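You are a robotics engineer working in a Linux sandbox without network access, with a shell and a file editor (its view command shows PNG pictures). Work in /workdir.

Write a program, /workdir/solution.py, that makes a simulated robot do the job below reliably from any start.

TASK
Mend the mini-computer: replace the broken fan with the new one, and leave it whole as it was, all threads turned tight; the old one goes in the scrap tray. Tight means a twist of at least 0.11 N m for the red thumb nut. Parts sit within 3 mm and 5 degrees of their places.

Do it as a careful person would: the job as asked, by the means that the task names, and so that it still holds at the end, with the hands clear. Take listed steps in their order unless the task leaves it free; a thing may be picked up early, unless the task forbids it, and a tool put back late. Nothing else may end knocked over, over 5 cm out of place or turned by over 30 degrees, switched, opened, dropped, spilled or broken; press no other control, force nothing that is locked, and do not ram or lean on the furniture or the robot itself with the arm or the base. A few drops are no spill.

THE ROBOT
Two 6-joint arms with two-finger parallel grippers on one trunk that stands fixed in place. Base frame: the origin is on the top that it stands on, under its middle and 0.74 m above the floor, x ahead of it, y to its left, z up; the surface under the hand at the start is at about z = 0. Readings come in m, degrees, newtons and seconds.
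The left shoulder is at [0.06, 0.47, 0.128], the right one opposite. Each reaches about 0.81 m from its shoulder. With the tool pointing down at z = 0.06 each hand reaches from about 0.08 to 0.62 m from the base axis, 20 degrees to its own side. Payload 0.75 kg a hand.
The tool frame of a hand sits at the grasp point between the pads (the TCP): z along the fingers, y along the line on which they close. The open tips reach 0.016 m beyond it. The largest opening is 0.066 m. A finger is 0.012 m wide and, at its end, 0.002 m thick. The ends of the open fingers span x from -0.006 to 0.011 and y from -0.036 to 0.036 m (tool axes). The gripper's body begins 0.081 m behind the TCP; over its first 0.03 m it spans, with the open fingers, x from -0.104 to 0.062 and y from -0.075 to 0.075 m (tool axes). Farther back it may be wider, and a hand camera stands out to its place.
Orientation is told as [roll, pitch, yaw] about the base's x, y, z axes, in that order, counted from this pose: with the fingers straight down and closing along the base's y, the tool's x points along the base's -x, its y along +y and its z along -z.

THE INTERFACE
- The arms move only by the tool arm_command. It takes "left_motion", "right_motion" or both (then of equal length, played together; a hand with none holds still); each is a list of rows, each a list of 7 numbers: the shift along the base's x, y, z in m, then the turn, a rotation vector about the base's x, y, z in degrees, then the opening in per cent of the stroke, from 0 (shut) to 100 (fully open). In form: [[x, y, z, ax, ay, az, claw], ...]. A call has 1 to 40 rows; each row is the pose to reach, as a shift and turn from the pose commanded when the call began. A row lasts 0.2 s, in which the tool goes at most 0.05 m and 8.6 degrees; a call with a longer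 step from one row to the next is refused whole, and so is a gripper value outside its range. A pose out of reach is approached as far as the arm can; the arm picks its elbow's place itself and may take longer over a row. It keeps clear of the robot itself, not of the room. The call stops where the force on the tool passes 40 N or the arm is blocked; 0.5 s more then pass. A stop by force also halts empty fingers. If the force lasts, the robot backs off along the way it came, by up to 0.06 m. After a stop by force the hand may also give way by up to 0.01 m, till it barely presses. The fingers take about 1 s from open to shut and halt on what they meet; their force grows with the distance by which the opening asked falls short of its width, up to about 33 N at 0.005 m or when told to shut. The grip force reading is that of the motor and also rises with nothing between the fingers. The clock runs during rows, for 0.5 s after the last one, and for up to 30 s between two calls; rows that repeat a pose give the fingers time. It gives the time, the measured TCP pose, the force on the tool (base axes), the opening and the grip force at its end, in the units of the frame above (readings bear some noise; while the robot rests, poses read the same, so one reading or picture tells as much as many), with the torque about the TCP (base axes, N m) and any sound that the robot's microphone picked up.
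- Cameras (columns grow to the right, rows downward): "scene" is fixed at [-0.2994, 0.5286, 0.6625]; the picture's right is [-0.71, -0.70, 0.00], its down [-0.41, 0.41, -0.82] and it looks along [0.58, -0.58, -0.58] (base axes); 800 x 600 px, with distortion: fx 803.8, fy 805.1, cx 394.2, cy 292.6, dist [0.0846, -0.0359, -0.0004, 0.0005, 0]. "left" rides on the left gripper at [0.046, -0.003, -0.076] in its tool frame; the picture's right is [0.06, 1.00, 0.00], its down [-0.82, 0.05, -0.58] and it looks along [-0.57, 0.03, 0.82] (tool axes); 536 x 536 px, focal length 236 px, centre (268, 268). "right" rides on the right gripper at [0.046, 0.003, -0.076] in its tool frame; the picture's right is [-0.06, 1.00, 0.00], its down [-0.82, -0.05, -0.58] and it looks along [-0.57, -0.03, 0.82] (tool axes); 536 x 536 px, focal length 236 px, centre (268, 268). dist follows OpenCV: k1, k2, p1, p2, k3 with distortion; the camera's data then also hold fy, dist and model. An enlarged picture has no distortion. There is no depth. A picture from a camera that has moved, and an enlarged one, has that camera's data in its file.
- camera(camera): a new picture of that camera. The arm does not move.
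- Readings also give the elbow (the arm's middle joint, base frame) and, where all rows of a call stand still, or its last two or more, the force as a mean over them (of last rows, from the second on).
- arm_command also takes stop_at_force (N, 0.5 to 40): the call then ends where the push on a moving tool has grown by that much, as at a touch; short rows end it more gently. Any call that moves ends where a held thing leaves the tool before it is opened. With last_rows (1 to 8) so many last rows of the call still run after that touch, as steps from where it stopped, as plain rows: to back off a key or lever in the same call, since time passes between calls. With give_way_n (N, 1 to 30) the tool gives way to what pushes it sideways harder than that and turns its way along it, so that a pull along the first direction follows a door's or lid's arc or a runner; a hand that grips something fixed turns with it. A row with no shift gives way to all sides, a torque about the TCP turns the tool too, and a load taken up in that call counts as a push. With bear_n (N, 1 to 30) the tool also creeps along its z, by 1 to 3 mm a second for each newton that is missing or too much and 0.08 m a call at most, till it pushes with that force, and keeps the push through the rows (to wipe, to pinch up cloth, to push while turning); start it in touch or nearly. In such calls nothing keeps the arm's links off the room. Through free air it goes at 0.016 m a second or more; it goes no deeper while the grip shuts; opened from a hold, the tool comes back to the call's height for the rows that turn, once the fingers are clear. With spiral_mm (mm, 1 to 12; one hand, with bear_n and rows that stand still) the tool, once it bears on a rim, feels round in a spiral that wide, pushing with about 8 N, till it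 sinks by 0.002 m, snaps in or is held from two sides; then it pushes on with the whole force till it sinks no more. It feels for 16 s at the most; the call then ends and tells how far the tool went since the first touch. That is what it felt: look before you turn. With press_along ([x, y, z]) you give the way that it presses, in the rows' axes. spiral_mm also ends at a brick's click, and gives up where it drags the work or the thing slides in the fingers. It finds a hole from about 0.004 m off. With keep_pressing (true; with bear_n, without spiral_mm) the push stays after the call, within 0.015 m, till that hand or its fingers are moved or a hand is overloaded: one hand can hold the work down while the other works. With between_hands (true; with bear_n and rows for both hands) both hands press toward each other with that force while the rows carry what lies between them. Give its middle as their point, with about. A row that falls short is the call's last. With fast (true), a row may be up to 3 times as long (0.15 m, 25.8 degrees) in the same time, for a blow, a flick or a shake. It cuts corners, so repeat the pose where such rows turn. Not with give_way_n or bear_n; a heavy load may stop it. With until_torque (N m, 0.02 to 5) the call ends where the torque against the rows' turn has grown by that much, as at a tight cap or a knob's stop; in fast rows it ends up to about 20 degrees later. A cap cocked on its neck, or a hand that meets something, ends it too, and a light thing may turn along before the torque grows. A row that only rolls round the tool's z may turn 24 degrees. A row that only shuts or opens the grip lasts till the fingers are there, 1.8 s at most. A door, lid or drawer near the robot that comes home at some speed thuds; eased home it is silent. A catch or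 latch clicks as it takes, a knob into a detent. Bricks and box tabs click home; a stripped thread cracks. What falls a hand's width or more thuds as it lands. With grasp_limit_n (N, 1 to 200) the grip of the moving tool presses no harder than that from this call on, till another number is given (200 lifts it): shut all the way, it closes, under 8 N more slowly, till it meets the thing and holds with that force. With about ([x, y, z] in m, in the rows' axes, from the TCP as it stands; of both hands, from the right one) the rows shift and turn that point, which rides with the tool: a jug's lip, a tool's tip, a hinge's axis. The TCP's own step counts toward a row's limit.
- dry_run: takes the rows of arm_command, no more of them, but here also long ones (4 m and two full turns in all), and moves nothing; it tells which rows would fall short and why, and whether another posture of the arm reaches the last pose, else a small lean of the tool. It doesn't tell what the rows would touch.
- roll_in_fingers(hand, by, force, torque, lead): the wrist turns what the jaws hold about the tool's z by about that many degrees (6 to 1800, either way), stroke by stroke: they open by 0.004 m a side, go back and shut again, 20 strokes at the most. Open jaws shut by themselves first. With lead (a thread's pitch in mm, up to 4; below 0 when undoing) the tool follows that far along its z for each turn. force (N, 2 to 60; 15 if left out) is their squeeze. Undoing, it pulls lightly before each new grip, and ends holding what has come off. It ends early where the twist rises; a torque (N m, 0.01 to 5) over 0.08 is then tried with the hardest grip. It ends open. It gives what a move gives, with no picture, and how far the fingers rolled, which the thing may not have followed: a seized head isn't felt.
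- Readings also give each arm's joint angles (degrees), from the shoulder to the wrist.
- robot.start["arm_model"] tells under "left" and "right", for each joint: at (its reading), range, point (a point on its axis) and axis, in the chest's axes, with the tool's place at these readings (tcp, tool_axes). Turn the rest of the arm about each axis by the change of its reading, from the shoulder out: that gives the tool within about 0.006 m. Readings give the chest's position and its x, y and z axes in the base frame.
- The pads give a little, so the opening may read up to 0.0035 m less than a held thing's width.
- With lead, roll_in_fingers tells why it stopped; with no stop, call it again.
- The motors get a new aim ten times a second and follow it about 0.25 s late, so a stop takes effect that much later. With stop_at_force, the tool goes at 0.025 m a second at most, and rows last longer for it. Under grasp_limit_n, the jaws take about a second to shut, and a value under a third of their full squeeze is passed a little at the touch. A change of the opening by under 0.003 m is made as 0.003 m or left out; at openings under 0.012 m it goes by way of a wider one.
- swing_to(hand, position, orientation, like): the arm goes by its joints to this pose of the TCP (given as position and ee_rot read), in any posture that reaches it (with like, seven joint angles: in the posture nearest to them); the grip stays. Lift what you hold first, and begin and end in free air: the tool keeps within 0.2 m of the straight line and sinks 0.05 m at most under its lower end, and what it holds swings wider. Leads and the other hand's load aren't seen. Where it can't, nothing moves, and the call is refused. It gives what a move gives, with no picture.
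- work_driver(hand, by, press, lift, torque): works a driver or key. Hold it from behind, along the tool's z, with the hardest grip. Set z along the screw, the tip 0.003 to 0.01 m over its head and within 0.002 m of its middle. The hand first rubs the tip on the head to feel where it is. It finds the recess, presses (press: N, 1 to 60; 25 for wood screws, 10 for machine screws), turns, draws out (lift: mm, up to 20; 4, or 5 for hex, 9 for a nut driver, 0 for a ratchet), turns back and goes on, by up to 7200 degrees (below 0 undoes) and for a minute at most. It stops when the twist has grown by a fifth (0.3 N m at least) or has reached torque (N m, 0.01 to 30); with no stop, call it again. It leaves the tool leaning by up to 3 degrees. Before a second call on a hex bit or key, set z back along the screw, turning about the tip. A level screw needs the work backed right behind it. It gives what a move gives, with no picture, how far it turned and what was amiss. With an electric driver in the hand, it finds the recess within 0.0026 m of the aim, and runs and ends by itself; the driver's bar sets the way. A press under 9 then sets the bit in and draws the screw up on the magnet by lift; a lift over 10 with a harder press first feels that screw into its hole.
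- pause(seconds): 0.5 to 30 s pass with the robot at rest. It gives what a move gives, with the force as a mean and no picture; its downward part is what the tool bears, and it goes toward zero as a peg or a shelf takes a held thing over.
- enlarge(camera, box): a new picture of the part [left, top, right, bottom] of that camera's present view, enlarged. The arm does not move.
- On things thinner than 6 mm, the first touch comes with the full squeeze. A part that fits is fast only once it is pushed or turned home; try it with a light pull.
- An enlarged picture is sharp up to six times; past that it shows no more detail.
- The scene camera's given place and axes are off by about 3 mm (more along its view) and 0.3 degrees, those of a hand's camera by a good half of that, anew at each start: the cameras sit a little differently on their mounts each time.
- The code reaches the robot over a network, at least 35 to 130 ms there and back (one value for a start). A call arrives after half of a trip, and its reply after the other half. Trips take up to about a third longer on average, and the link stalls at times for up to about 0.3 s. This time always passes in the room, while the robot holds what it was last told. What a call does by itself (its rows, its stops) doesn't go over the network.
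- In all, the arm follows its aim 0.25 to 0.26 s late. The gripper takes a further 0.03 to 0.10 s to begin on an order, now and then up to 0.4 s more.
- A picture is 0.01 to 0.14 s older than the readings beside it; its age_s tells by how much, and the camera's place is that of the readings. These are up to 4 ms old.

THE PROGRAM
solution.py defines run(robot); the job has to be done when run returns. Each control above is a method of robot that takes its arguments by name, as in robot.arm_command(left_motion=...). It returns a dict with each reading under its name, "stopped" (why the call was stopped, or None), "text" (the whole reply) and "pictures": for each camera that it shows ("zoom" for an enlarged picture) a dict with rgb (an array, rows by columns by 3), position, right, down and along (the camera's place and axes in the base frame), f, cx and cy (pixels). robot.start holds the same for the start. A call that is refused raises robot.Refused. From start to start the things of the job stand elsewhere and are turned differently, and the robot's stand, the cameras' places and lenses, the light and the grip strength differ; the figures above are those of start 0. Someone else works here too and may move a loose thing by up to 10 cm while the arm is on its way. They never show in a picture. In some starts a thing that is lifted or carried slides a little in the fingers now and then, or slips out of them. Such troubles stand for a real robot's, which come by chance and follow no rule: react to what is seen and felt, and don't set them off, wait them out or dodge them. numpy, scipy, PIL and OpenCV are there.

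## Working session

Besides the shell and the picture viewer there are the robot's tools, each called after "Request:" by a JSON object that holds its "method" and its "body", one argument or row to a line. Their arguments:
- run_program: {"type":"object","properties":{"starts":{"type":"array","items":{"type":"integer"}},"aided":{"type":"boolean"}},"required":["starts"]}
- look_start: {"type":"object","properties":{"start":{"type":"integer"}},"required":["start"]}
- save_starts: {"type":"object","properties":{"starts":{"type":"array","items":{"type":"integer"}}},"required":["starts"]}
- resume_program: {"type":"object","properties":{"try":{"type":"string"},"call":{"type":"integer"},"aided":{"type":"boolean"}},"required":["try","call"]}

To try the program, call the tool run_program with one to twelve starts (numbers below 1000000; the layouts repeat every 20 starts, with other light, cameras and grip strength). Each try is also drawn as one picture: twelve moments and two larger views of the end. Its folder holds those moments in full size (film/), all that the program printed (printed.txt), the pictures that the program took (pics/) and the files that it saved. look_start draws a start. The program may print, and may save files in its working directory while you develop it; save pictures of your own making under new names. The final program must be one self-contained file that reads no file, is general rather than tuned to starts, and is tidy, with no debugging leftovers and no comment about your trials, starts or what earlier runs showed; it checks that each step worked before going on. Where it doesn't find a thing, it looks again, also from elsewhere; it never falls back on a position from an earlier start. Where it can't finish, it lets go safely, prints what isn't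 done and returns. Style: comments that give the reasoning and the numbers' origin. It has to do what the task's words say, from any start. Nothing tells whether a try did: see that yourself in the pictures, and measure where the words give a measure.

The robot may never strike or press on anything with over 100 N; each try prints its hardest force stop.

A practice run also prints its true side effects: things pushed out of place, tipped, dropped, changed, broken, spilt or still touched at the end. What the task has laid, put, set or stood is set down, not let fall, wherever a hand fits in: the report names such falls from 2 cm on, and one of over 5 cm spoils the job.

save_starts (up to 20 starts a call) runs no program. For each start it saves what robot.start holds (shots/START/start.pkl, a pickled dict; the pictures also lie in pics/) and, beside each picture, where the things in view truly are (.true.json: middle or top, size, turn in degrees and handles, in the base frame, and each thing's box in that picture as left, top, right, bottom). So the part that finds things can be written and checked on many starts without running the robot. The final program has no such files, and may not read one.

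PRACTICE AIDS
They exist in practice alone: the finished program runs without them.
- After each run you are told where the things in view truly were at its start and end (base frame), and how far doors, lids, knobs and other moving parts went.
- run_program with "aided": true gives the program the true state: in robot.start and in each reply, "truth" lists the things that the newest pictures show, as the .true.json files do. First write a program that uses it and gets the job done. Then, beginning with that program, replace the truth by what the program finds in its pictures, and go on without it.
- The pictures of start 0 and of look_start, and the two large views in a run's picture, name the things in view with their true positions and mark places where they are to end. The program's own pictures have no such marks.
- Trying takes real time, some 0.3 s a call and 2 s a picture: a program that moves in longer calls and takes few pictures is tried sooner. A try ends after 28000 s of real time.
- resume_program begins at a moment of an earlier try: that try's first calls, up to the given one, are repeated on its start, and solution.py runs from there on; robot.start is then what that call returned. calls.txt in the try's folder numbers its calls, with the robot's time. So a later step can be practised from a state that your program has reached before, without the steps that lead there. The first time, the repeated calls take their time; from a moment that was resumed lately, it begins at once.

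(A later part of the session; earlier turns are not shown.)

```bash
cd /workdir; cat src/70_job.py src/40_arm.py; ls runs | tail -5
```

```text
# ---------------------------------------------------------------- the job

# One stroke of the wrist on a nut, in degrees.
STROKE_TURN = 160
# The task asks for 0.11 N m; the roll joint's friction makes the reading unsure by 0.04 N m.
TIGHT = 0.15


class Repair(Handling):
    def __init__(self, robot):
        super().__init__(robot)
        self.case_was_at = None

    def look_around(self):
        self.survey()
        # The arm with more bare bench round it takes the case apart, as it has room for the parts.
        self.arms.sort(key=lambda arm: -self.bare[cells_from(arm) < 0.5].sum())
        self.case_was_at = self.case.pose

    def bring_case_within_reach(self):
        """Slide the closed case a little, if the arms can't work on it where it stands."""
        if self.arms[0].reaches(self.case.pose, 0.005) and all(self.arm_for(
                self.case.pose @ nut.seat) for nut in self.nuts):
            return
        self.survey()
        here, yaw = self.case.pose[:3, 3], yaw_of(self.case.pose)
        spare, way = self.spare_room(self.case, yaw), norm(CELLS - here, axis=-1)
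        # The strokes on the nuts shift the case by up to 15 mm, which has to leave it within reach.
        beyond = np.max([np.min([cells_from(arm, apply(spun(yaw), nut.seat[:3, 3] * [1, 1, 0]))
                                 for arm in self.arms], 0) for nut in self.nuts], 0) - (REACH - 0.02)
        cost = way + 10 * np.maximum(beyond, 0) + np.min([
            0.1 * i + 10 * np.maximum(cells_from(arm) - (REACH - 0.025), 0) for i, arm in enumerate(self.arms)], 0)
        for share in (1, 0.7, 0.4):
            cost[at_cells(spare, here + share * (CELLS - here)) <= min(at_cells(spare, here), 0) - CELL] = np.inf
        if way.ravel()[cost.argmin()] > 0.01:
            self.slide_case(flat(*CELLS.reshape(-1, 3)[cost.argmin()], yaw))

    def over_nut(self, nut, yaw):
        return pose(nut.pose[:3, 3]) @ nut.grasp(yaw)

    def stroke_yaw(self, arm, nut):
        """The tool's yaw in the middle of the least awkward stroke."""
        def cost(yaw):
            q = arm.solve(self.over_nut(nut, yaw))
            if q is None or abs(q[5]) > ROLL - 10 - STROKE_TURN / 2:
                return np.inf
            return sum(self.awkwardness(arm, self.over_nut(nut, yaw + STROKE_TURN * share), nut)
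                       for share in (-0.5, -0.25, 0, 0.25, 0.5))

        return min(range(0, 360, 20), key=cost)

    def height_of(self, nut):
        """A nut's height over the lid, as reckoned from the turns so far."""
        return nut.local[2, 3] - nut.seat[2, 3] + THREAD

    def centre_on(self, arm, nut, yaw):
        """Put the roll axis on the nut's, or each stroke would drag the case about.
        Gives the nut's height over the lid as seen."""
        fit = locate(arm.view(CLOSE_UP), NUT_SHAPE, nut.pose, [2 * MM, 2 * MM, 2 * MM, 0.1, 0.1, 0.1])
        if fit.match < NUT_SHAPE.least:
            self.give_up_on(arm, nut)
        self.shift_case(fit.pose[:3, 3] - nut.pose[:3, 3])
        arm.settle(self.over_nut(nut, yaw), 1.2 * MM, 0, 1.8 * MM)
        return fit.pose[2, 3] - nut.seat[2, 3] + THREAD

    def turn_nut(self, arm, nut, angle, **options):
        """Grip a nut and turn it. Gives how far the hand turned, and whether the twist stopped it."""
        self.shut_on(arm, nut)
        before, gripped_at = arm.joints[5], arm.tool[2, 3]
        reply = arm.roll(angle, **options)
        turned = np.sign(angle) * abs(arm.joints[5] - before)
        nut.local = raised(nut.seat, np.clip(self.height_of(nut) + PITCH * turned / 360, 0, THREAD) - THREAD)
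        if arm.tool[2, 3] > gripped_at + 2 * MM and self.height_of(nut) > THREAD - 1.5 * MM:
            # The stud stands only 3 mm into a loose nut, so it would fall off if it were let go now.
            self.lift(arm, nut)
            raise Mishap("a loose nut rose with the hand")
        return turned, "torque" in (reply["stopped"] or "")

    def turn_back(self, arm, nut, turned):
        arm.set_fingers(nut.width + 12 * MM)
        arm.roll(-turned)

    def arm_for_nut(self, nut):
        arm = self.arm_for(self.case.pose @ nut.seat)
        if not arm:
            raise Mishap("a nut is out of reach")
        return arm

    def come_over_nut(self, arm, nut, side):
        """Bring a hand over a nut on its stud, at one end of its stroke. Gives the tool's yaw."""
        yaw = self.stroke_yaw(arm, nut) + side * STROKE_TURN / 2
        self.approach(arm, nut, lambda: inv(nut.pose) @ self.over_nut(nut, yaw))
        arm.settle(raised(self.over_nut(nut, yaw), 0.014), 2 * MM, height=3 * MM)
        arm.go(self.over_nut(nut, yaw), step=0.01)
        return yaw

    def unscrew(self, nut):
        self.survey()
        arm = self.arm_for_nut(nut)
        spot = self.spot(nut, arm, arm)
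        if spot is None:
            raise Mishap("there is no room for a nut")
        yaw = self.come_over_nut(arm, nut, -1)
        leads = []
        # Once the nut is at the top of its thread, half a turn more makes sure that it is off.
        for _ in range(30):
            # Its height as seen may be 1.5 mm off throughout, so only the change tells that it follows.
            leads.append(self.centre_on(arm, nut, yaw) - self.height_of(nut))
            behind = np.mean(leads[:3]) - np.mean(leads[-3:])
            at_top = self.height_of(nut) > THREAD - 1e-6
            if at_top and behind > 1.5 * MM:
                nut.local, at_top, leads = raised(nut.seat, -behind), False, []
            self.turn_nut(arm, nut, STROKE_TURN)
            if at_top:
                self.lift(arm, nut)
                self.set_down(arm, self.lying_at(nut, spot))
                return
            self.turn_back(arm, nut, STROKE_TURN)
        raise Mishap("a nut doesn't come off")

    def remove(self, part):
        """Take a part off the case and lay it on the bench."""
        if part.on and self.lid.on:
            self.bring_case_within_reach()
        if part.on and part in self.nuts:
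            self.unscrew(part)
        else:
            self.put_aside(part)

    def scrap(self, fan):
        def goals():
            return self.turned(fan, raised(self.tray.pose, TRAY_FLOOR))

        arm = self.make_ready(fan, goals()[0], False)
        self.take(arm, fan, goals(), bool(fan.on))
        goal = self.easiest(arm, fan, inv(arm.grip), goals())[1]
        self.travel(arm, raised(goal, 0.05) @ inv(arm.grip))
        self.look(arm, self.tray, 8 * MM)
        self.set_down(arm, goals())
        if apart(fan.pose, self.tray.pose) > 0.025:
            raise Missing(fan, "doesn't lie in the tray")
        fan.lay(inv(self.tray.pose) @ fan.pose, self.tray)

    def fetch(self, part):
        """Get a part into a hand that reaches its seat, once that is seen to be ready for it."""
        arm = self.make_ready(part, self.case.pose @ part.seat, True)
        goals = self.turned(part, self.case.pose @ part.seat)
        grasp = self.best_grasp(arm, part, goals, True)[1]
        self.clear_for(arm)
        arm.set_fingers(STROKE)
        view = self.overlook(arm, self.easiest(arm, part, grasp, goals)[1] @ grasp)
        under = {self.duct: self.new_fan, self.lid: self.duct}.get(part)
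        if under:
            self.check_seat(under, arm.view(box_round(view, under.pose[:3, 3], 0.05)))
        self.take(arm, part, self.turned(part, self.case.pose @ part.seat), True)
        return arm

    def fit(self, part):
        """Put a part in its place in the case, and see that it lies there."""
        if part.on:
            self.put_aside(part)
        arm = self.fetch(part)
        self.link.heard = ""
        T = self.enter(arm)
        if part is self.new_fan:
            # A push fit goes home under 30 N at the most, and is heard to snap.
            for depth in range(6, 31, 3):
                if "snap" in self.link.heard or arm.value("ft_force")[2] > 30:
                    break
                arm.go(raised(T, -depth * MM), free=False)
            part.fast = "snap" in self.link.heard
        part.lay(part.seat, self.case)
        self.let_go(arm)
        self.check_seat(part, arm.view() if part is self.lid else self.look(arm, self.case))
        if part is self.new_fan and not part.fast:
            raise Mishap("the new fan didn't snap in")

    def screw_on(self, nut):
        self.bring_case_within_reach()
        if not nut.on:
            arm = self.fetch(nut)
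            self.enter(arm)
            nut.lay(nut.seat, self.case)
            self.let_go(arm)
        arm = self.arm_for_nut(nut)
        yaw, stops, leads = self.come_over_nut(arm, nut, 1), 0, []
        for stroke in range(30):
            height = self.centre_on(arm, nut, yaw)
            leads.append(height - self.height_of(nut))
            if stroke > 8 and self.height_of(nut) + np.mean(leads[-3:]) - np.mean(leads[:3]) > THREAD - 1.5 * MM:
                nut.local = nut.seat
                arm.go(raised(arm.tool, 0.03))
                self.unscrew(nut)
                raise Mishap("a nut didn't catch its thread")
            # A stop comes 0.25 s late and the twist grows by 0.005 N m a degree, so the last turn is slow.
            low = min(height, self.height_of(nut)) < 0.8 * PITCH
            angle, pace = (STROKE_TURN / 2, 4) if low else (STROKE_TURN, 23)
            turned, tight = self.turn_nut(arm, nut, -angle, pace=pace, until_torque=TIGHT)
            # It counts as tight when it is down on the lid and has stood the twist in two grips running.
            stops = stops + 1 if tight and height < 1.5 * MM else 0
            if stops == 2:
                nut.fast = True
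                self.let_go(arm)
                return
            self.turn_back(arm, nut, turned)
        raise Mishap("a nut doesn't get tight")

    def open_steps(self):
        """The steps that are left to do, as far as is known, by name."""
        if self.case_was_at is None:
            return [("the whole repair", self.look_around)]
        steps, named = [], dict(zip(self.nuts, ("first nut", "second nut")))
        for part in (*self.nuts, self.lid, self.duct):
            if not self.new_fan.fast and (part.on or part.askew and self.old_fan.on is self.case):
                steps.append((f"taking off the {named.get(part, part.name)}", partial(self.remove, part)))
        if self.old_fan.on is not self.tray:
            steps.append(("scrapping the broken fan", partial(self.scrap, self.old_fan)))
        for part in (self.new_fan, self.duct, self.lid):
            if not (self.new_fan.fast and part.on):
                steps.append((f"fitting the {part.name}", partial(self.fit, part)))
        for nut in self.nuts:
            if not nut.fast:
                steps.append((f"tightening the {named[nut]}", partial(self.screw_on, nut)))
        # The task lets a thing end up to 50 mm and 30 degrees from where it was; half is allowed here.
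        strayed = gap(self.case_was_at, self.case.pose)
        if norm(strayed[:2]) > 0.025 or abs(strayed[5]) > 15:
            steps.append(("sliding the case back", partial(self.slide_case, self.case_was_at)))
        return steps

    def empty_hand(self, arm):
        """Set down what a hand carries, or let go of what it grips. A load that finds no place in
        two tries is lowered where it is till it rests."""
        part, failures = arm.load, (Mishap, self.link.robot.Refused)
        for _ in range(2):
            spot = self.spot(part, arm, arm) if arm.load else None
            if spot is not None:
                with suppress(*failures):
                    self.set_down(arm, self.lying_at(part, spot))
        if arm.load:
            height = (arm.tool @ arm.grip)[2, 3]
            with suppress(*failures):
                arm.lower(raised(arm.tool, -height), height, 5 * MM)
            part.lay(arm.tool @ arm.grip, askew=True)
            part.lost = True
        # Where there is no room to draw back, the hand can still rise.
        if arm.load or arm.tool[2, 3] < 0.12:
            with suppress(*failures):
                self.let_go(arm)

    def recover(self):
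        for arm in self.arms:
            self.empty_hand(arm)
        self.survey()

    def withdraw(self, arm):
        if arm.opening == 0:
            self.empty_hand(arm)
        with suppress(Mishap, self.link.robot.Refused):
            self.go_home(arm)


def run(robot):
    repair, mishaps, shaken = Repair(robot), 0, False
    for _ in range(80):
        steps = repair.open_steps()
        if not steps or mishaps > 14:
            break
        name, step = ("clearing up", repair.recover) if shaken else steps[0]
        try:
            step()
            shaken = False
        except (Mishap, robot.Refused) as mishap:
            print(f"While {name}: {mishap}.")
            mishaps, shaken = mishaps + 1, True
    for arm in repair.arms:
        repair.withdraw(arm)
    left = [name for name, _ in repair.open_steps()]
    print("Not done: " + ", ".join(left) + "." if left else "The fan is replaced.")


# ---------------------------------------------------------------- moving an arm

class Mishap(Exception):
    """A step didn't work, but may be tried again."""


class Link:
    """The robot with its latest readings and the sounds so far."""

    def __init__(self, robot):
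        self.robot, self.reading, self.heard = robot, dict(robot.start), ""

    def call(self, control, **arguments):
        reply = getattr(self.robot, control)(**arguments)
        self.reading.update(reply)
        self.heard += str(reply.get("heard") or "")
        return reply


# How far each joint trails its aim through friction, in degrees; refined while the arm moves.
FRICTION = np.array([0.15, 0.8, 0.4, 0.17, 0.17, 0.15])
# Any move also ends about 0.5 mm and 0.15 degrees off by chance; this is as much for each joint.
SCATTER = np.array([0.1, 0.14, 0.2, 0.16, 0.2, 0.15])


class Mover:
    """Brings an arm's read pose to where it is wanted.

    A joint comes to rest short of its aim by its sag under gravity plus its friction against the
    way it came. Both are estimated after each free move, and the next aim leads by as much."""

    def __init__(self, link, side):
        self.link, self.side = link, side
        self.chain = Chain(link.reading["arm_model"][side], np.array(link.reading["chest position"]))
        self.lag = np.c_[np.zeros(6), FRICTION]
        self.lag_spread = np.array([np.diag([1.0, (0.3 * f) ** 2]) for f in FRICTION])
        self.command = pose(self.value("position")) @ FINGERS_DOWN
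        self.command_known = False
        self.opening = STROKE
        # The tool poses that something kept it from reaching.
        self.barred = []

    def value(self, name):
        return self.link.reading[f"{self.side}_{name}"]

    @property
    def read(self):
        T = pose(self.value("position"))
        T[:3, :3] = Rotation.from_euler("xyz", self.value("ee_rot"), degrees=True).as_matrix()
        return T @ FINGERS_DOWN

    @property
    def joints(self):
        """The angles as they follow from the read pose, which is told more finely than they are."""
        told, exact = np.array(self.value("joint angles"), float)[self.chain.used], self.chain.inverse(self.read)
        return told if exact is None or abs(exact - told).max() > 3 else exact

    def send(self, poses, **options):
        """Command these poses, one to a row, in as few calls as may be. Gives the last reply."""
        while True:
            # A rotation vector from the call's first pose is only unique below half a turn.
            rows = []
            for T in poses[:40]:
                step = gap(self.command, T)
                if norm(step[3:]) > 165:
                    break
                rows.append([*step.tolist(), float(100 * self.opening / STROKE)])
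            reply = self.link.call("arm_command", **{f"{self.side}_motion": rows}, **options)
            fell_short = "out of reach" in reply["text"]
            if reply["stopped"] or fell_short:
                self.command = self.chain.forward(self.joints + self.lag[:, 0])
                self.command_known = False
                self.lag_spread[:, 0, 0] += 0.3
                if not reply["stopped"]:
                    self.barred.append(poses[-1])
                    self.get_in_step()
                    raise Mishap(f"the {self.side} arm fell short of a pose")
                return reply
            self.command, poses = poses[len(rows) - 1], poses[len(rows):]
            if not poses:
                return reply

    def drive(self, q, step=0.03, free=True, sink=0.0, **options):
        """Move the joints evenly to q, with the tool going about step (m) in a row. Unless it is
        free, it may touch something. sink lowers the aim."""
        start = self.joints
        way = np.sign(q - start) * (abs(q - start) > 0.3 * SCATTER)
        lead = self.lag[:, 0] + way * self.lag[:, 1]
        length = norm(gap(self.chain.forward(start), self.chain.forward(q))[:3])
        poses = [self.command]
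        for share in np.linspace(0, 1, 2 + int(max(length / step, abs(q - start).max() / 7)))[1:]:
            last = poses[-1]
            leg = gap(last, raised(self.chain.forward(start + share * (q - start) + lead), -sink))
            rows = 1 + int(max(norm(leg[:3]) / 0.048, norm(leg[3:]) / 8.4))
            poses += [moved(last, leg * (k + 1) / rows) for k in range(rows)]
        reply = self.send(poses[1:], **options)
        if free and not reply["stopped"]:
            self.learn(start, way, q + lead)
        return reply

    def learn(self, start, way, aim):
        """One Kalman step on each joint's sag and friction."""
        now = self.joints
        travel = abs(now - start)
        for j in range(6):
            came = way[j] or np.sign(now[j] - start[j]) * (travel[j] > 0.15)
            # The load on the joints changes with the whole posture.
            drift = min(1.0, 0.03 + 0.025 * travel[1:5].max() + 0.002 * travel[5]) * FRICTION[j]
            self.lag_spread[j] += np.diag([drift + 0.01, 0.2 * drift]) ** 2
            if came:
                h, P = np.array([1.0, came]), self.lag_spread[j]
                gain = P @ h / (h @ P @ h + SCATTER[j] ** 2)
                self.lag[j] += gain * (aim[j] - now[j] - h @ self.lag[j])
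                self.lag_spread[j] = P - np.outer(gain, h @ P)
        self.lag = np.c_[np.clip(self.lag[:, 0], -5, 5), np.clip(self.lag[:, 1], 0.6 * FRICTION, 1.6 * FRICTION)]

    def get_in_step(self):
        """After a stop the commanded pose is only roughly known; a swing on the spot sets it."""
        if not self.command_known:
            T = self.chain.forward(self.joints + self.lag[:, 0])
            angles = Rotation.from_matrix((T @ FINGERS_DOWN)[:3, :3]).as_euler("xyz", degrees=True)
            try:
                reply = self.link.call("swing_to", hand=self.side, position=T[:3, 3].tolist(),
                                       orientation=angles.tolist(), like=list(self.value("joint angles")))
            except self.link.robot.Refused:
                return
            self.command, self.command_known = T, not reply["stopped"]
            self.lag_spread[:, 0, 0] += 0.3

    def bend_elbow(self):
        """A straight elbow may fold the wrong way, where it soon meets its stop. Asking for more
        than the wrist's range of 126 degrees leaves it only the right way."""
        self.get_in_step()
        q = self.joints
        q[[1, 2, 4]] = q[1] + (q[2] - 11) / 2, 11, 136
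        with suppress(Mishap):
            self.drive(q, free=False)
        self.drive(q + [0, -14, 24, 0, -10, 0], free=False)

    def relax(self, sink=0.0):
        """Aim each joint at where it is, so that none is on the point of slipping."""
        return self.drive(self.joints, free=False, sink=sink)

    def roll(self, angle, pace=23.0, **options):
        """Turn the last joint alone, anticlockwise as seen from above."""
        rows = 1 + int(abs(angle) / pace)
        return self.send([self.command @ spun(-angle * (k + 1) / rows) for k in range(rows)], **options)

    def set_fingers(self, opening, **options):
        self.opening = min(opening, STROKE)
        self.send([self.command], **options)
        return self.value("grip_width")
042_start515
042_start516
042_start517
042_start518
042_start519
```

```bash
cd /workdir; ls runs/042_start517; cat runs/042_start517/printed.txt; wc -l runs/042_start517/calls.txt; cat w/o517.py; tail -60 runs/042_start517/calls.txt | cut -c1-220
```

```text
calls.txt
film
film.png
pics
printed.txt
solution.py
While scrapping the broken fan: the broken fan isn't where it was.
While scrapping the broken fan: the broken fan isn't where it was.
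While scrapping the broken fan: the broken fan isn't where it was.
While scrapping the broken fan: the broken fan isn't where it was.
While scrapping the broken fan: the broken fan isn't where it was.
While scrapping the broken fan: the broken fan isn't where it was.
While scrapping the broken fan: the left arm fell short of a pose.
While clearing up: the left arm fell short of a pose.
While clearing up: the left arm fell short of a pose.
While clearing up: the left arm fell short of a pose.
While clearing up: the left arm fell short of a pose.
While clearing up: the left arm fell short of a pose.
While clearing up: the left arm fell short of a pose.
While clearing up: the left arm fell short of a pose.
While clearing up: the left arm fell short of a pose.
Not done: scrapping the broken fan, fitting the new fan, fitting the air duct, fitting the lid, tightening the first nut, tightening the second nut.
741 runs/042_start517/calls.txt
import sys,time;sys.path.insert(0,'dev')
from util import *
load_src(globals(),'70');G=globals()
P='runs/042_start517/pics/'
def getv(n):
    j=json.load(open(P+n+'.json'));j['rgb']=cv2.imread(P+n+'.png')[:,:,::-1].copy();v=View(j)
    side=n.split('_')[1];s=-1 if side=='left' else 1
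    mount=from_axes([[-.06*s,1,0],[-.82,-.05*s,-.58],[-.57,-.03*s,.82]],[.046,.003*s,-.076]);tool=v.pose@inv(mount)
    for b in finger_bodies(.066): v.hide(apply(tool,b))
    return v,tool
def S(f): return '(%.1f %.1f %.1f y%.1f t%.1f) m%.2f s%.2f'%(*(f.pose[:3,3]*1e3),yaw_of(f.pose),tilt_of(f.pose),f.match,f.shown)+' sd'+str((np.sqrt(np.diag(f.spread))*[1e3,1e3,1e3,1,1,1]).round(1))
if __name__=='__main__':
  ims=[]
  for n in ['492_right','519_right','610_right']:
    v,tool=getv(n);print(n,tool[:3,3])
    for dx,dy in((0,0),(.008,0),(0,.008),(-.008,0),(0,-.008)):
        f=locate(v,CASE_SHAPE,flat(.355+dx,.064+dy,0,-53),np.array([.008,.008,.012,3.5,3.5,3]));print('  case',S(f))
        if dx==dy==0: f0=f
    g=locate(v,OLD_FAN_SHAPES[0],flat(.225,.015,0,-52),np.array([.012,.012,.012,2,2,5]));print('  fan',S(g))
    ims.append(draw(G,v,[(CASE_SHAPE.edges,f0.pose),(OLD_FAN_SHAPES[0].edges,g.pose)],1.2))
  sheet(G,ims,3)
682 1294.9 s camera
683 1296.1 s arm_command
684 1296.2 s camera
685 1296.8 s camera
686 1297.7 s arm_command
687 1298.7 s arm_command
688 1299.5 s arm_command
689 1300.3 s arm_command
690 1301.2 s arm_command
691 1302.9 s arm_command
692 1304.0 s arm_command
693 1305.0 s arm_command
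694 1305.1 s camera
695 1306.9 s arm_command
696 1308.3 s arm_command
697 1309.1 s swing_to
698 1311.3 s arm_command
699 1312.5 s arm_command
700 1312.5 s camera
701 1313.6 s arm_command
702 1314.4 s arm_command
703 1315.2 s arm_command
704 1315.9 s arm_command
705 1316.7 s arm_command
706 1317.5 s arm_command
707 1318.3 s arm_command
708 1319.0 s arm_command
709 1320.0 s arm_command
710 1321.2 s arm_command
711 1321.2 s camera
712 1321.9 s camera
713 1322.9 s arm_command
714 1324.0 s arm_command
715 1325.5 s arm_command
716 1326.6 s arm_command
717 1328.0 s arm_command
718 1328.8 s swing_to
719 1329.6 s arm_command
720 1330.4 s arm_command
721 1331.2 s swing_to
722 1332.0 s arm_command
723 1332.8 s arm_command
724 1333.5 s swing_to
725 1334.6 s arm_command
726 1335.4 s arm_command
727 1336.1 s swing_to
728 1337.0 s arm_command
729 1337.8 s arm_command
730 1338.5 s swing_to
731 1339.3 s arm_command
732 1340.2 s arm_command
733 1341.1 s arm_command
734 1341.9 s arm_command
735 1342.7 s swing_to
736 1343.5 s arm_command
737 1344.3 s arm_command
738 1345.1 s swing_to
739 1345.9 s arm_command
740 1346.7 s arm_command
741 1347.5 s swing_to
```

```bash
cd /workdir; cat src/20_vision.py | sed -n 1,368p
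```

```text
# ---------------------------------------------------------------- fitting shapes to pictures

# How red, green and blue change on crossing an edge outward. Changes are taken as shares of the
# local value, which makes them independent of the light and of the camera's colour cast.
LIGHTER = np.array([1, 1, 1]) / 3
REDDER = np.array([1.0, -0.5, -0.5])
BLUER = np.array([-1.0, 0.0, 1.0])
WARMER = np.array([1.0, 0.0, 0.0])
ANY = np.zeros(3)


class Edges:
    """Points along the edges of a shape, in its own frame.

    out points across the edge, tone says how the colour changes that way, and drop is the height
    of the wall under the edge: where that wall faces the camera, its foot is the outline."""

    def __init__(self, point, out, tone, drop=0.0, along=None):
        self.point, self.out = np.array(point, float), np.array(out, float)
        self.tone = np.broadcast_to(tone, self.point.shape)
        self.drop = np.broadcast_to(drop, len(self.point))
        self.along = np.cross(UP, self.out) if along is None else np.array(along, float)

    def __add__(self, other):
        return Edges(*(np.concatenate([getattr(self, k), getattr(other, k)])
                       for k in ("point", "out", "tone", "drop", "along")))

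    def __getitem__(self, which):
        return Edges(self.point[which], self.out[which], self.tone[which], self.drop[which], self.along[which])

    def seen_from(self, eye):
        """The points that show from there, with their directions out and along, and their tones."""
        facing = ((eye - self.point) * self.out).sum(1) > 0
        return self.point - (facing * self.drop)[:, None] * UP, self.out, self.along, self.tone


class Aspects:
    """Edges that change with the angle between a thing's axis and the line of sight.

    table holds them for equal shares of 0 to 180 degrees. Those of a round thing are given as
    seen from its x side, and are turned toward the eye."""

    def __init__(self, table, is_round=False):
        self.table, self.is_round = table, is_round

    def __add__(self, other):
        return Aspects([a + b for a, b in zip(self.table, other.table)], self.is_round)

    def __getitem__(self, which):
        return Aspects([edges[which] for edges in self.table], self.is_round)

    def seen_from(self, eye):
        x, y, z = eye - 7 * MM * UP
        edges = self.table[int(np.arctan2(np.hypot(x, y), z) / np.pi * (len(self.table) - 1e-9))]
        if not self.is_round:
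            return edges.seen_from(eye)
        turn = spun(np.degrees(np.arctan2(y, x)))[:3, :3].T
        return edges.point @ turn, edges.out @ turn, edges.along @ turn, edges.tone


def rectangle(half, z, tone, drop=0.0, corner=1.5, n=30):
    """The four sides of a rectangle (mm), without its corners."""
    point, out = [], []
    for o in np.array([[1, 0, 0], [0, 1, 0], [-1, 0, 0], [0, -1, 0]]):
        reach, length = np.broadcast_to(half, 2)[::1 if o[0] else -1]
        s = np.linspace(-1, 1, n)[:, None] * (length - corner)
        point += list(o * reach + s * np.cross(UP, o) + z * UP)
        out += [o] * n
    return Edges(np.array(point) * MM, out, tone, drop * MM)


def circle(radius, z, tone, drop=0.0, at=(0, 0), n=48):
    a = (np.arange(n) + 0.5) * 2 * np.pi / n
    out = np.c_[np.cos(a), np.sin(a), 0 * a]
    return Edges((out * radius + [*at, z]) * MM, out, tone, drop * MM)


# Points on a fan's blades.
BLADES = (circle(13, 8, ANY, n=24) + circle(18, 8, ANY, n=24)).point


class View:
    """A picture with its camera's pose; hidden marks the pixels that the robot itself covers."""

    def __init__(self, picture, camera_pose=None):
        self.data = picture
        self.pose = self.told_pose(picture) if camera_pose is None else camera_pose
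        self.smooth = cv2.GaussianBlur(picture["rgb"].astype(np.float32) + 12, (0, 0), 0.7)
        self.size = np.array(self.smooth.shape[1::-1])
        self.hidden = np.zeros(self.smooth.shape[:2], np.uint8)
        self.focal = np.array([picture["f"], picture.get("fy", picture["f"])])
        self.centre = np.array([picture["cx"], picture["cy"]]) - 0.5
        self.blurred = {}

    @staticmethod
    def told_pose(picture):
        return from_axes([picture[k] for k in ("right", "down", "along")], picture["position"])

    def project(self, points):
        p = (points - self.pose[:3, 3]) @ self.pose[:3, :3]
        x = p[..., :2] / np.maximum(p[..., 2:], 0.004)
        if self.data.get("dist") is not None:
            k1, k2 = self.data["dist"][:2]
            r2 = np.minimum((x ** 2).sum(-1, keepdims=True), 1.0)
            x = x * (1 + k1 * r2 + k2 * r2 ** 2)
        return x * self.focal + self.centre

    def bench_points(self):
        """Where each pixel's line of sight meets the bench top."""
        x = (np.indices(self.size).T - self.centre) / self.focal
        way = np.dstack([x, np.ones(x.shape[:2])]) @ self.pose[:3, :3].T
        return self.pose[:3, 3] - way * self.pose[2, 3] / np.minimum(way[..., 2:], -0.1)

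    def pixel_size(self, point):
        return norm(point - self.pose[:3, 3]) / self.focal[0]

    def hide(self, points, margin=2):
        """Mark the convex body with these corners as covering what lies behind it."""
        hull = cv2.convexHull(np.round(self.project(points)).astype(np.int32))
        cv2.fillConvexPoly(self.hidden, hull, 1)
        cv2.polylines(self.hidden, [hull], True, 1, 2 * margin + 1)

    def simplified(self, shape, T):
        """This view without the stripes of a shape at about T. The dark gaps of a grille are closed.
        For a knurled red thing the first channel tells only what is red, and the others the light."""
        if not (shape.stripes or shape.red):
            return self
        view = copy.copy(self)
        view.blurred = {}
        if shape.red:
            red, green = self.smooth[..., :1], self.smooth[..., 1:2]
            view.smooth = np.dstack([1 + np.clip(4 * (red - green) / (red + green) - 0.3, 0, 1), red, red])
        else:
            middle, beside = self.project(apply(T, [(0, 0, shape.top), (shape.stripes, 0, shape.top)]))
            size = 2 * int(min(norm(beside - middle), 40) / 2) + 3
            view.smooth = cv2.morphologyEx(self.smooth, cv2.MORPH_CLOSE,
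                                           cv2.getStructuringElement(cv2.MORPH_ELLIPSE, (size, size)))
        return view

    def index(self, uv):
        """The flat index of the nearest pixels, and whether these show the room."""
        ij = np.round(uv).astype(int)
        inside = ((ij >= 2) & (ij < self.size - 2)).all(-1)
        k = np.where(inside, ij[..., 1] * self.size[0] + ij[..., 0], 0)
        return k, inside & (self.hidden.ravel()[k] == 0)

    def slopes(self, blur):
        """The colour steps to the right and downward, spread over about blur pixels. Gentle
        slopes, such as the rim of a shadow, are left out."""
        sigma = 1.4 ** round(np.log(np.clip(blur, 0.7, 25)) / np.log(1.4))
        if sigma not in self.blurred:
            du, dv = (cv2.Sobel(np.log(self.smooth), -1, *d) / 8 for d in ((1, 0), (0, 1)))
            steep = (du ** 2 + dv ** 2).mean(-1, keepdims=True)
            keep = steep / (steep + 0.015 ** 2) * (self.hidden[..., None] == 0)
            self.blurred[sigma] = [cv2.GaussianBlur(d * keep, (0, 0), sigma).reshape(-1, 3)
                                   * 2.5 * np.hypot(sigma, 1) for d in (du, dv)]
        return self.blurred[sigma]

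    def crossing(self, edges, T):
        """The edge points of a shape at T, their pixels, their directions across and along, and their tones."""
        points, out, along, tone = edges.seen_from(apply(inv(T), self.pose[:3, 3]))
        uv, out, along = self.project(apply(T, [points, points + 1e-4 * out, points + 1e-4 * along]))
        along = (along - uv) / (norm(along - uv, axis=1, keepdims=True) + 1e-12)
        across = along[:, ::-1] * [1, -1]
        return points, uv, across * np.sign(((out - uv) * across).sum(1))[:, None], along, tone

    def steepness(self, T):
        """The cosine of the angle between the z axis of T and the way from it to the camera."""
        sight = self.pose[:3, 3] - T[:3, 3]
        return T[:3, 2] @ sight / norm(sight)


def strength(change, tone):
    """How strongly these colour changes go the expected way."""
    return np.where(tone.any(-1), (change * tone).sum(-1), norm(change, axis=-1) / np.sqrt(3))


def search(view, edges, poses, shifts, blur):
    """Scores (0 to 1) of a shape at each of the poses, shifted by each of the shifts.

    blur (m) is how far off an edge may be and still count. What is hidden scores a little, so
    that a part half behind a finger is still found, but one wholly hidden is not."""
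    middle = pose(shifts.mean(0))
    du, dv = view.slopes(blur / view.pixel_size((middle @ poses[0])[:3, 3]))
    scores = []
    for T in poses:
        points, _, across, along, tone = view.crossing(edges, middle @ T)
        k, seen = view.index(view.project(apply(T, points) + shifts[:, None]))
        right, down = du[k], dv[k]
        # A change along the edge counts against it, or any busy patch would score well.
        s, against = (strength(right * way[:, :1] + down * way[:, 1:], tone) for way in (across, along))
        s -= abs(against)
        scores.append(np.where(seen, np.maximum(s / (abs(s) + 0.15), -0.3), 0.12).mean(1))
    return np.array(scores)


class Fit:
    """A shape's pose, the share of its visible edge points that lie on edges in the picture,
    the share that is visible, and the pose's covariance (shift and turn in base axes)."""

    def __init__(self, T, match, shown, spread):
        self.pose, self.match, self.shown, self.spread = T, match, shown, spread

    def worth(self):
        """The match counts twice, or a fit would gain by bringing more edges into view that don't match."""
        return self.match ** 2 * min(self.shown, 0.6)


def refine(view, edges, T, reach, doubt, start=None):
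    """Pull a shape at about T onto the edges in the picture.

    reach (m) is how far to look for them at first; doubt holds the six standard deviations of T
    (m, degrees), which keep what the picture can't tell where it was."""
    prior, start = np.diag(1 / np.square(doubt)), T if start is None else start
    unit = np.array([1e-5] * 3 + [1e-2] * 3)
    span = float(np.clip(reach / view.pixel_size(T[:3, 3]), 3, 40))
    # The mean of three lines across an edge, 0.7 mm apart, evens out a nut's knurls.
    beside = max(1.5, 0.7 * MM / view.pixel_size(T[:3, 3]))
    for span in [span * 0.55 ** i for i in range(8) if span * 0.55 ** i > 2.6] + [2.5, 2.0]:
        points, uv, across, along, tone = view.crossing(edges, T)
        steps = np.arange(-np.ceil(span) - 1.5, np.ceil(span) + 1.6, 0.5)
        line = uv[:, None] + steps[:, None] * across[:, None]
        profile = np.mean([cv2.remap(view.smooth, (line + k * along[:, None]).astype(np.float32), None,
                                     cv2.INTER_LINEAR, borderMode=cv2.BORDER_REPLICATE)
                           for k in (-beside, 0, beside)], axis=0)
        change = (profile[:, 4:] - profile[:, :-4]) / profile.mean(1, keepdims=True)
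        s = strength(change, tone[:, None])
        steps = steps[2:-2]
        peak = (s[:, 1:-1] >= s[:, :-2]) & (s[:, 1:-1] >= s[:, 2:]) & (s[:, 1:-1] > 0.04)
        rank = peak * np.sqrt(abs(s[:, 1:-1])) * np.exp(-0.5 * (steps[1:-1] / span) ** 2)
        row, i = np.arange(len(uv)), rank.argmax(1) + 1
        a, b, c = s[row, i - 1], s[row, i], s[row, i + 1]
        offset = steps[i] + 0.25 * (a - c) / np.minimum(a - 2 * b + c, -1e-6) * peak.any(1)
        found = uv + offset[:, None] * across
        seen = view.index(uv)[1]
        good = seen & view.index(found)[1] & peak.any(1)

        def miss(T):
            return ((view.project(apply(T, points)) - found) * across).sum(1)

        for k in range(5):
            r = miss(T)
            J = np.array([miss(moved(T, d)) - r for d in np.diag(unit)]).T / unit
            scale = max(0.6, span * 0.6 ** (k + 1))
            w = good / (1 + (r / scale) ** 2) ** 2 / scale ** 2
            information = J.T @ (J * w[:, None]) + prior
            T = moved(T, -np.linalg.solve(information, J.T @ (w * r) + prior @ gap(start, T)))
    on_edge = good & (abs(miss(T)) < max(0.8, 0.25 * MM / view.pixel_size(T[:3, 3])))
    return Fit(T, on_edge.sum() / max(seen.sum(), 1), seen.mean(), inv(information))


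def fit_shape(view, shape, T, reach, doubt, start=None):
    """refine with all of a shape's edges. The two fans differ mainly in the colour of their blades."""
    fit = refine(view.simplified(shape, T) if shape.red else view, shape.edges, T, reach, doubt, start)
    if shape.period and abs(view.steepness(fit.pose)) < 0.3:
        # Seen on edge, a flat thing would match any straight line.
        fit.match /= 2
    if shape.blue is not None:
        k, seen = view.index(view.project(apply(fit.pose, BLADES)))
        red, _, blue = view.smooth.reshape(-1, 3)[k[seen]].T
        if seen.any() and (np.median((blue - red) / (blue + red)) > 0.16) != shape.blue:
            fit.match /= 2
    return fit


def sweep(view, edges, poses, radius, step, each):
    """The best places for a shape's edges in any of the poses, shifted by up to radius.

    Perspective changes its look from place to place, so a wide search goes tile by tile; each
    tile gives so many places. They come as (score, pose), the best first."""
    cells = int(radius / step + 0.5)
    grid = np.mgrid[-cells:cells + 1, -cells:cells + 1, 0:1].reshape(3, -1).T
    grid = grid[norm(grid, axis=1) <= cells + 0.5]
    grid = grid[view.index(view.project(poses[0][:3, 3] + grid * step))[1] | (cells < 20)]
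    tiles, axes, found = np.round(grid / 21), np.array(poses)[:, :3, :3], []
    for tile in np.unique(tiles, axis=0):
        shifts = grid[(tiles == tile).all(1)] * step
        scores = search(view, edges[::2], poses, shifts, 0.7 * step)
        for _ in range(each):
            i, j = np.unravel_index(scores.argmax(), scores.shape)
            found.append((scores[i, j], pose(shifts[j]) @ poses[i]))
            alike = (axes * axes[i]).sum((1, 2)) > 1 + 2 * np.cos(np.radians(30))
            scores[np.ix_(alike, norm(shifts - shifts[j], axis=1) < 2.5 * step)] = -1
    return sorted(found, key=lambda f: -f[0])


def locate(view, shape, guess, doubt):
    """The best fit of a shape within three times doubt (as in refine) of the guess."""
    radius, swing = 3 * max(doubt[:2]), min(3 * doubt[5], shape.period / 2)
    step = np.clip(radius / 40, shape.grain, 1.7 * shape.grain)
    yaws = np.linspace(-swing, swing, 2 * int(swing / np.degrees(step / shape.radius) + 0.5) + 1)
    coarse = view.simplified(shape, guess)
    found = sweep(coarse, shape.outline, [guess @ spun(a) for a in yaws], radius, step, 2)
    fits = [fit_shape(view, shape, guess, 0.6 * MM, doubt)] if radius < 0.03 else []
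    for score, T in found[:6]:
        for reach in (1.5 * step + doubt[2], 0.7 * step) * int(score > 0.7 * found[0][0]):
            rough = refine(coarse, shape.outline, T, reach, doubt)
            fits.append(fit_shape(view, shape, rough.pose, 0.6 * MM, doubt, T))
    best = max(fits or [Fit(guess, 0.0, 0.0, np.eye(6))], key=Fit.worth)
    # A fit may have caught only some of its edges. Its neighbours are tried: nearer or farther,
    # aside, tilted, turned, and slipped along its own sides.
    sight = best.pose[:3, 3] - view.pose[:3, 3]
    hops = np.diag(np.minimum(1.5 * np.array(doubt), [1.5 * MM, 1.5 * MM, 3 * MM, 3, 3, 4]))
    hops[2, :2] = sight[:2] / sight[2] * hops[2, 2]
    hops = np.vstack([hops, *(np.r_[best.pose[:3, :3] @ slip * MM, 0, 0, 0] for slip in shape.slips)])
    for _ in range(3):
        if best.match > 0.9 or best.match < 0.15:
            break
        start = moved(best.pose, np.r_[0, 0, gap(best.pose, guess)[2:5], 0])
        hop = max((fit_shape(view, shape, moved(best.pose, h), 1.5 * MM, doubt, start)
                   for h in (*hops, *-hops)), key=Fit.worth)
        if hop.worth() < 1.06 * best.worth():
            break
        best = hop
    return best


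def fallen_poses(view, shape, point):
    """The poses, apart from its yaw, in which a shape may be seen at point, or a little nearer or
    farther. Without rests, a flat thing may lean anyhow, but is only told while a face shows well."""
    sight = view.pose[:3, 3] - point
    if shape.rests:
        turns = [rest @ pose((0, 0, -shape.top / 2)) for rest in shape.rests]
    else:
        facing = pose(turn=np.cross(UP, sight) * np.degrees(np.arccos(sight[2] / norm(sight))) / norm(sight[:2]))
        faces = [pose((0, 0, -shape.top))] + [UPSIDE_DOWN] * isinstance(shape.core, Aspects)
        # A circle looks the same at opposite slants, so half of the ways round are enough.
        turns = [facing @ spun(way) @ pose(turn=(slant, 0, 0)) @ face for face in faces
                 for slant, n in ((0, 1), (35, 4), (52, 6), (64, 8)) for way in np.arange(n) * 180 / n]
    return [pose(point + nearer * sight) @ turn for nearer in (0, -0.13, 0.13) for turn in turns]


def locate_askew(view, shape, point, radius):
    """The best fit of a shape that lies anyhow within radius of point. Its round core is sought
    first, which tells its place and slant; only then is its yaw tried."""
    coarse, step = view.simplified(shape, pose(point)), 2 * MM
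    doubt = [0.01] * 3 + [10 if shape.period else 2] * 2 + [10]
    yaws = [0] if shape.rests else range(0, shape.period, 10)
    cores = [refine(coarse, shape.core, T, reach, doubt) for reach in (step, 2 * step) for _, T
             in sweep(coarse, shape.core, fallen_poses(view, shape, point), radius, step, 8)[:20]]
    starts, fits = [], [Fit(pose(point), 0.0, 0.0, np.eye(6))]
    for core in sorted(cores, key=Fit.worth, reverse=True):
        T = core.pose
        if len(starts) < 8 and all(apart(T, S) > 5 * MM or T[:3, 2] @ S[:3, 2] < 0.97 for S in starts):
            starts.append(T)
            if not shape.rests:
                middle = apply(T, view.crossing(shape.core, T)[0].mean(0))
                sight = view.pose[:3, 3] - middle
                starts.append(pose(middle, 180 * sight / norm(sight)) @ pose(-middle) @ T)
    for T in starts:
        for yaw in yaws:
            rough = refine(coarse, shape.outline, T @ spun(yaw), max(shape.radius / 14, MM), doubt)
            fits.append(fit_shape(view, shape, rough.pose, 0.6 * MM, doubt))
    fits = sorted(fits, key=Fit.worth)[-3:]
    return max(fits + [locate(view, shape, fit.pose, np.array(doubt) * 0.3) for fit in fits], key=Fit.worth)


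def support(views, shape, T):
    """How well a shape at about T fits each of the views, the best first, where 1 stands for a sure
    fit; and its pose by those in which it fits well."""
    doubt = np.array([6 * MM] * 3 + [5 if shape.period else 1.5] * 2 + [5])
    fits = [locate(view, shape, T, doubt) for view in views]
    scores = np.array([fit.match / shape.sure * (fit.shown > 0.55 and fit.pose[:3, 2] @ T[:3, 2] > 0.93)
                       for fit in fits])
    T = fits[scores.argmax()].pose.copy()
    T[:3, 3] = np.mean([fit.pose[:3, 3] for fit, score in zip(fits, scores) if score >= 0.85 * scores.max()], 0)
    return np.sort(scores)[::-1], T
```

View /workdir/runs/042_start517/film.png

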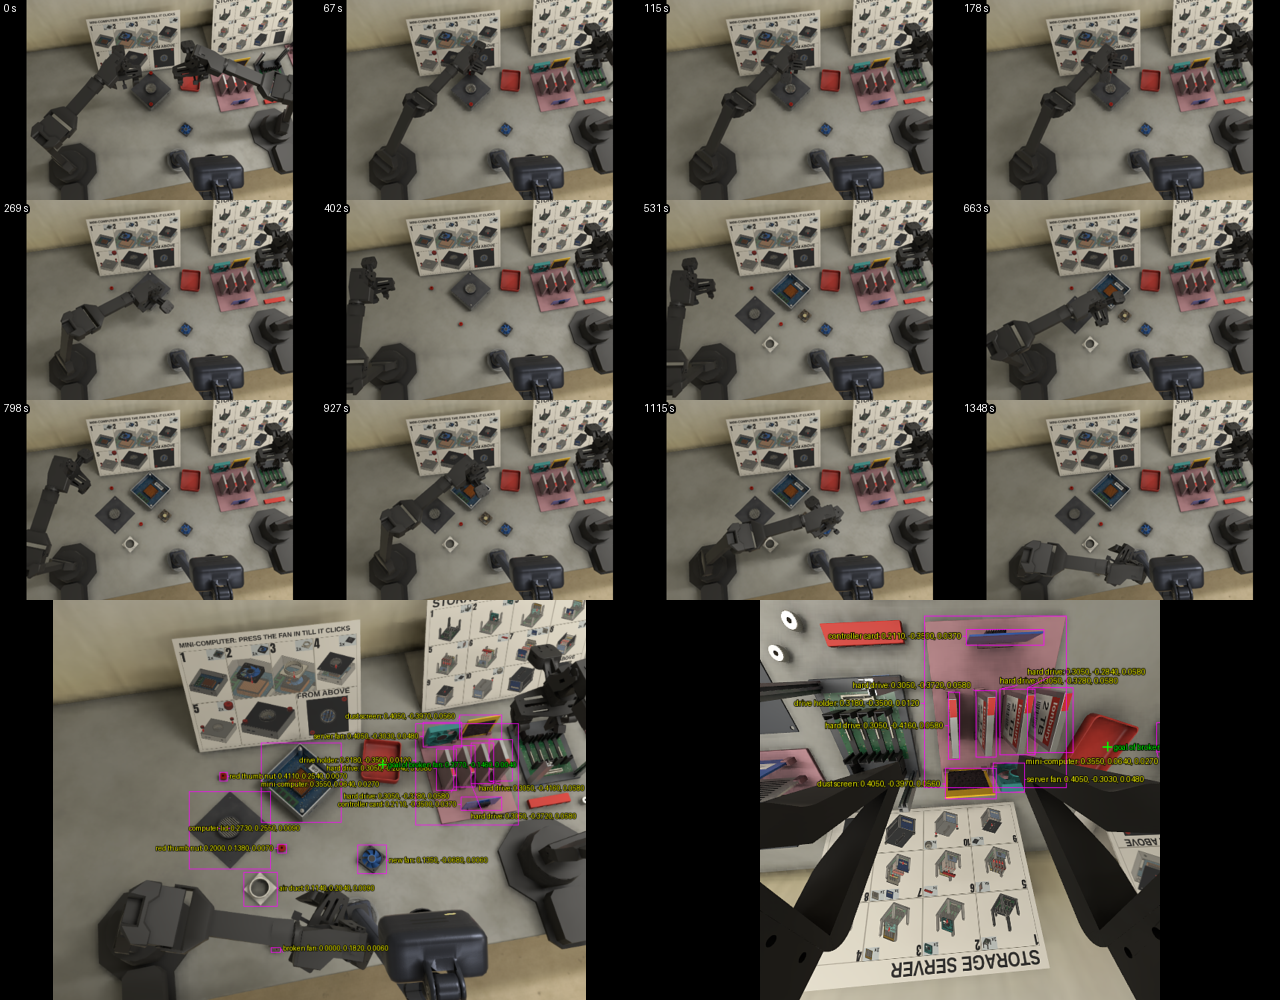

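```bash
cd /workdir; cat dev/hook.py | head -120; ls dev; ls runs/042_start517/pics | grep -v json | awk -F_ '$1>640' | tr '\n' ' '; grep -n "_SHAPE.* = \|_SHAPES.* = " src/25_shapes.py | cut -c1-200; cat src/30_kin.py
```

```text
# ---- development hook (not part of the program)
import pickle,time,sys,traceback
np.set_printoptions(precision=2,suppress=True,linewidth=200)
NEW_FAN_SHAPE,FALLEN_NEW_FAN_SHAPE,EDGE_NEW_FAN_SHAPE=NEW_FAN_SHAPES
OLD_FAN_SHAPE,FALLEN_OLD_FAN_SHAPE,EDGE_OLD_FAN_SHAPE=OLD_FAN_SHAPES
STANDING_NUT_SHAPE,FLIPPED_NUT_SHAPE,LYING_NUT_SHAPE=FALLEN_NUT_SHAPES
SHAFT_SHAPE,TIP_SHAPE=STUD_SHAPES
LOG=[];_call=Link.call;_locate=locate;_run=run;_T0=time.time();_state=dict(n=0)
def _where():
    f=sys._getframe(2);n=[]
    while f and f.f_code.co_name!='run':
        if f.f_code.co_name not in('<lambda>','send','drive','go','call','<listcomp>','_w'): n.append(f.f_code.co_name)
        f=f.f_back
    return '/'.join(n[::-1])
def _c(self,control,**k):
    _state['link']=self;_state['n']+=1
    try: r=_call(self,control,**k)
    except Exception as e:
        LOG.append(dict(kind='refused',control=control,args=k,where=_where(),why=str(e)));raise
    e=dict(kind='call',n=_state['n'],control=control,args=k,where=_where(),real=time.time()-_T0,r={a:b for a,b in r.items() if a not in('pictures','text','truth')},truth=r.get('truth'),
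        text=[l for l in r.get('text','').split('\n') if not l.startswith(('left','right','chest','time','truth'))])
    if 'job' in _state: e['arms']={a.side:dict(command=a.command.copy(),lag=a.lag.copy(),error=a.error.value.copy(),grip=a.grip.copy(),load=a.load and a.load.name) for a in _state['job'].arms}
    for p in r.get('pictures',{}).values():
        p['id']=len(LOG);e['pic']={a:b for a,b in p.items() if a!='rgb'}
    LOG.append(e);return r
Link.call=_c
def locate(view,shape,guess,doubt):
    t=time.time();f=_locate(view,shape,guess,doubt)
    if 'support' in _where(): return f
    LOG.append(dict(kind='fit',where=_where(),pic=view.data.get('id'),cam=view.pose.copy(),hidden=cv2.imencode('.png',view.hidden)[1],shape=[k for k,v in globals().items() if v is shape][0],guess=guess.copy(),doubt=np.array(doubt),pose=f.pose.copy(),match=f.match,shown=f.shown,spread=f.spread,t=time.time()-t))
    return f
_la=locate_askew
def locate_askew(view,shape,point,radius):
    t=time.time();n=len(LOG);f=_la(view,shape,point,radius);del LOG[n:]
    C=_state['job'].case.pose if _where().endswith('hunt') else np.eye(4);point=apply(C,point)
    LOG.append(dict(kind='fit',askew=(point,radius),where=_where()+'/ASKEW',pic=view.data.get('id'),cam=C@view.pose,hidden=cv2.imencode('.png',view.hidden)[1],shape=[k for k,v in globals().items() if v is shape][0],guess=pose(point),doubt=None,pose=C@f.pose,match=f.match,shown=f.shown,spread=f.spread,t=time.time()-t))
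    return f
_su=support
def support(views,shape,T):
    r=_su(views,shape,T);LOG.append(dict(kind='note',where=_where(),text='support %s tilt %.0f %s'%([k for k,v in globals().items() if v is shape][0],tilt_of(r[1]),r[0])));return r
_ch=Handling.choose
def _c2(self,part,goals_of,square):
    t=time.time();r=_ch(self,part,goals_of,square);LOG.append(dict(kind='note',where=_where(),text='choose %s sq%d -> %.2f %s (%.1f s)'%(part.name,square,r[0],r[1] and r[1].side,time.time()-t)));return r
Handling.choose=_c2
_drive=Mover.drive
def _w(self,q,*a,**k):
    q0,lag=self.joints,self.lag.copy();r=_drive(self,q,*a,**k)
    LOG.append(dict(kind='drive',side=self.side,where=_where(),q0=q0,q=q,q1=self.joints,lag=lag,T0=self.chain.forward(q0),T=self.chain.forward(q),T1=self.read,free=k.get('free',True)));return r
Mover.drive=_w
_init=Repair.__init__
def _i(self,robot): _init(self,robot);_state['job']=self;LOG.append(dict(kind='init',mount={a.side:a.mount for a in self.arms},start={k:v for k,v in robot.start.items() if k!='pictures'}))
Repair.__init__=_i
_mi=Mishap.__init__
def _m(self,*a): _mi(self,*a);LOG.append(dict(kind='mishap',why=str(a),where=_where()))
Mishap.__init__=_m
_sv=Sight.survey
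def _s(self): _sv(self);LOG.append(dict(kind='map',bare=np.packbits(self.bare),strange=np.packbits(self.strange>0),poses={t.name+str(i):t.pose.copy() for i,t in enumerate(self.things)}))
Sight.survey=_s
def run(robot):
    try: _run(robot)
    finally:
        pickle.dump(LOG,open('log.pkl','wb'));print('real %.0f s, fits %.0f s'%(time.time()-_T0,sum(e['t'] for e in LOG if e['kind']=='fit')))
acc.py
alias.py
base0.py
bench.py
build.py
exp_drop.py
exp_drop_nut.py
exp_elbow.py
exp_flip.py
exp_spiral.py
exp_tight.py
fit0.py
fits.py
hook.py
kin0.py
lib0.py
log.py
mont.py
refit.py
sub.py
util.py
x0.py
641_left.png 642_right.png 646_left.png 647_zoom.png 649_left.png 650_zoom.png 658_right.png 664_scene.png 665_left.png 666_right.png 670_left.png 671_zoom.png 673_left.png 674_zoom.png 677_left.png 678_zoom.png 681_left.png 682_zoom.png 686_left.png 687_zoom.png 690_scene.png 691_left.png 692_right.png 697_left.png 698_left.png 700_left.png 701_left.png 703_left.png 704_left.png 715_left.png 719_left.png 729_left.png 733_left.png 734_left.png 736_left.png 737_left.png 746_left.png 752_left.png 763_left.png 764_left.png 164:STUD_SHAPES = [Shape(STUD_SHAFT, None, 0, 2.5, 8, 0.8),
166:NUT_SHAPE = Shape(circle(8.75, 13.1, -REDDER, n=44) + circle(2.78, 14, WARMER, n=24), circle(8.2, 14, ANY, n=16),
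168:FALLEN_NUT_SHAPES = fallen_nut_shapes()
170:CASE_SHAPE = Shape(
177:LID_SHAPE = Shape(LID_EDGES, grille(), 180, 70, 3, 0.8, striped=circle(24.5, 17, -LIGHTER, n=64),
181:DUCT_SHAPE = Shape(DUCT_FOOT + DUCT_BORE, DUCT_RING, 90, 27.5, 17, 0.62)
182:FALLEN_DUCT_SHAPE = Shape(
186:SHUT_SHAPE = Shape(sum((circle(8.6, 16.2, -REDDER, drop=13.2, at=stud, n=24) for stud in STUDS),
188:NEW_FAN_SHAPES, FAR_NEW_FAN_SHAPE = fan_shapes(LIGHTER + BLUER / 2, True)
189:OLD_FAN_SHAPES, FAR_OLD_FAN_SHAPE = fan_shapes(-LIGHTER, False)
192:TRAY_SHAPE = Shape(rectangle((54.5, 47), 26, -REDDER, drop=21.5, corner=12), None,


# ---------------------------------------------------------------- the arms' kinematics

class Chain:
    """An arm's six joints (the model's third is fixed); angles in degrees."""

    def __init__(self, model, chest):
        self.used = [i for i, (low, high) in enumerate(model["range"]) if high > low]
        self.at, self.range = (np.array(model[k], float)[self.used] for k in ("at", "range"))
        # The elbow is straight at 11 degrees, and at 170 it folds the hand against the shoulder.
        # With the wrist straight, two joints line up and would spin for the smallest move.
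        self.range[2], self.range[4, 0] = (20, 162), 15
        self.axis = np.array(model["axis"], float)[self.used]
        self.axis /= norm(self.axis, axis=1, keepdims=True)
        self.point = np.array(model["point"])[self.used] + chest
        self.tool = from_axes(model["tool_axes"], np.array(model["tcp"]) + chest)

    def frames(self, q):
        """The tool's pose, and each joint's axis and a point on it."""
        T, axes, points = np.eye(4), [], []
        turns = Rotation.from_rotvec(self.axis * (q - self.at)[:, None], degrees=True).as_matrix()
        for R, axis, point in zip(turns, self.axis, self.point):
            axes.append(T[:3, :3] @ axis)
            points.append(apply(T, point))
            step = np.eye(4)
            step[:3, :3], step[:3, 3] = R, point - R @ point
            T = T @ step
        return T @ self.tool, np.array(axes), np.array(points)

    def forward(self, q):
        return self.frames(q)[0]

    def inverse(self, T):
        """The angles that give pose T with the elbow up, or None. The roll may lie outside its range.
        The first three joints place the wrist, and the other three turn the tool about it."""
        (shoulder, elbow, wrist), change = self.point[[1, 2, 4]], T @ inv(self.tool)
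        upper, fore, reach = elbow - shoulder, wrist - elbow, apply(change, wrist) - shoulder
        cos = (reach @ reach - upper @ upper - fore @ fore) / (2 * norm(upper) * norm(fore))
        q = self.at.copy()
        q[0] += angle_about(self.axis[0], wrist - shoulder, reach)
        q[2] += np.degrees(np.arccos(np.clip(cos, -1, 1))) - angle_about(self.axis[2], upper, fore)
        _, axes, points = self.frames(q)
        q[1] += angle_about(axes[1], points[4] - shoulder, reach)
        for joint, pointer in ((3, self.axis[5]), (4, self.axis[5]), (5, self.axis[4])):
            tool, axes, _ = self.frames(q)
            now = (tool @ inv(self.tool))[:3, :3] @ pointer
            q[joint] = wrap(q[joint] + angle_about(axes[joint], now, change[:3, :3] @ pointer))
        return q if (np.clip(q, *self.range.T) == q)[:5].all() else None
```

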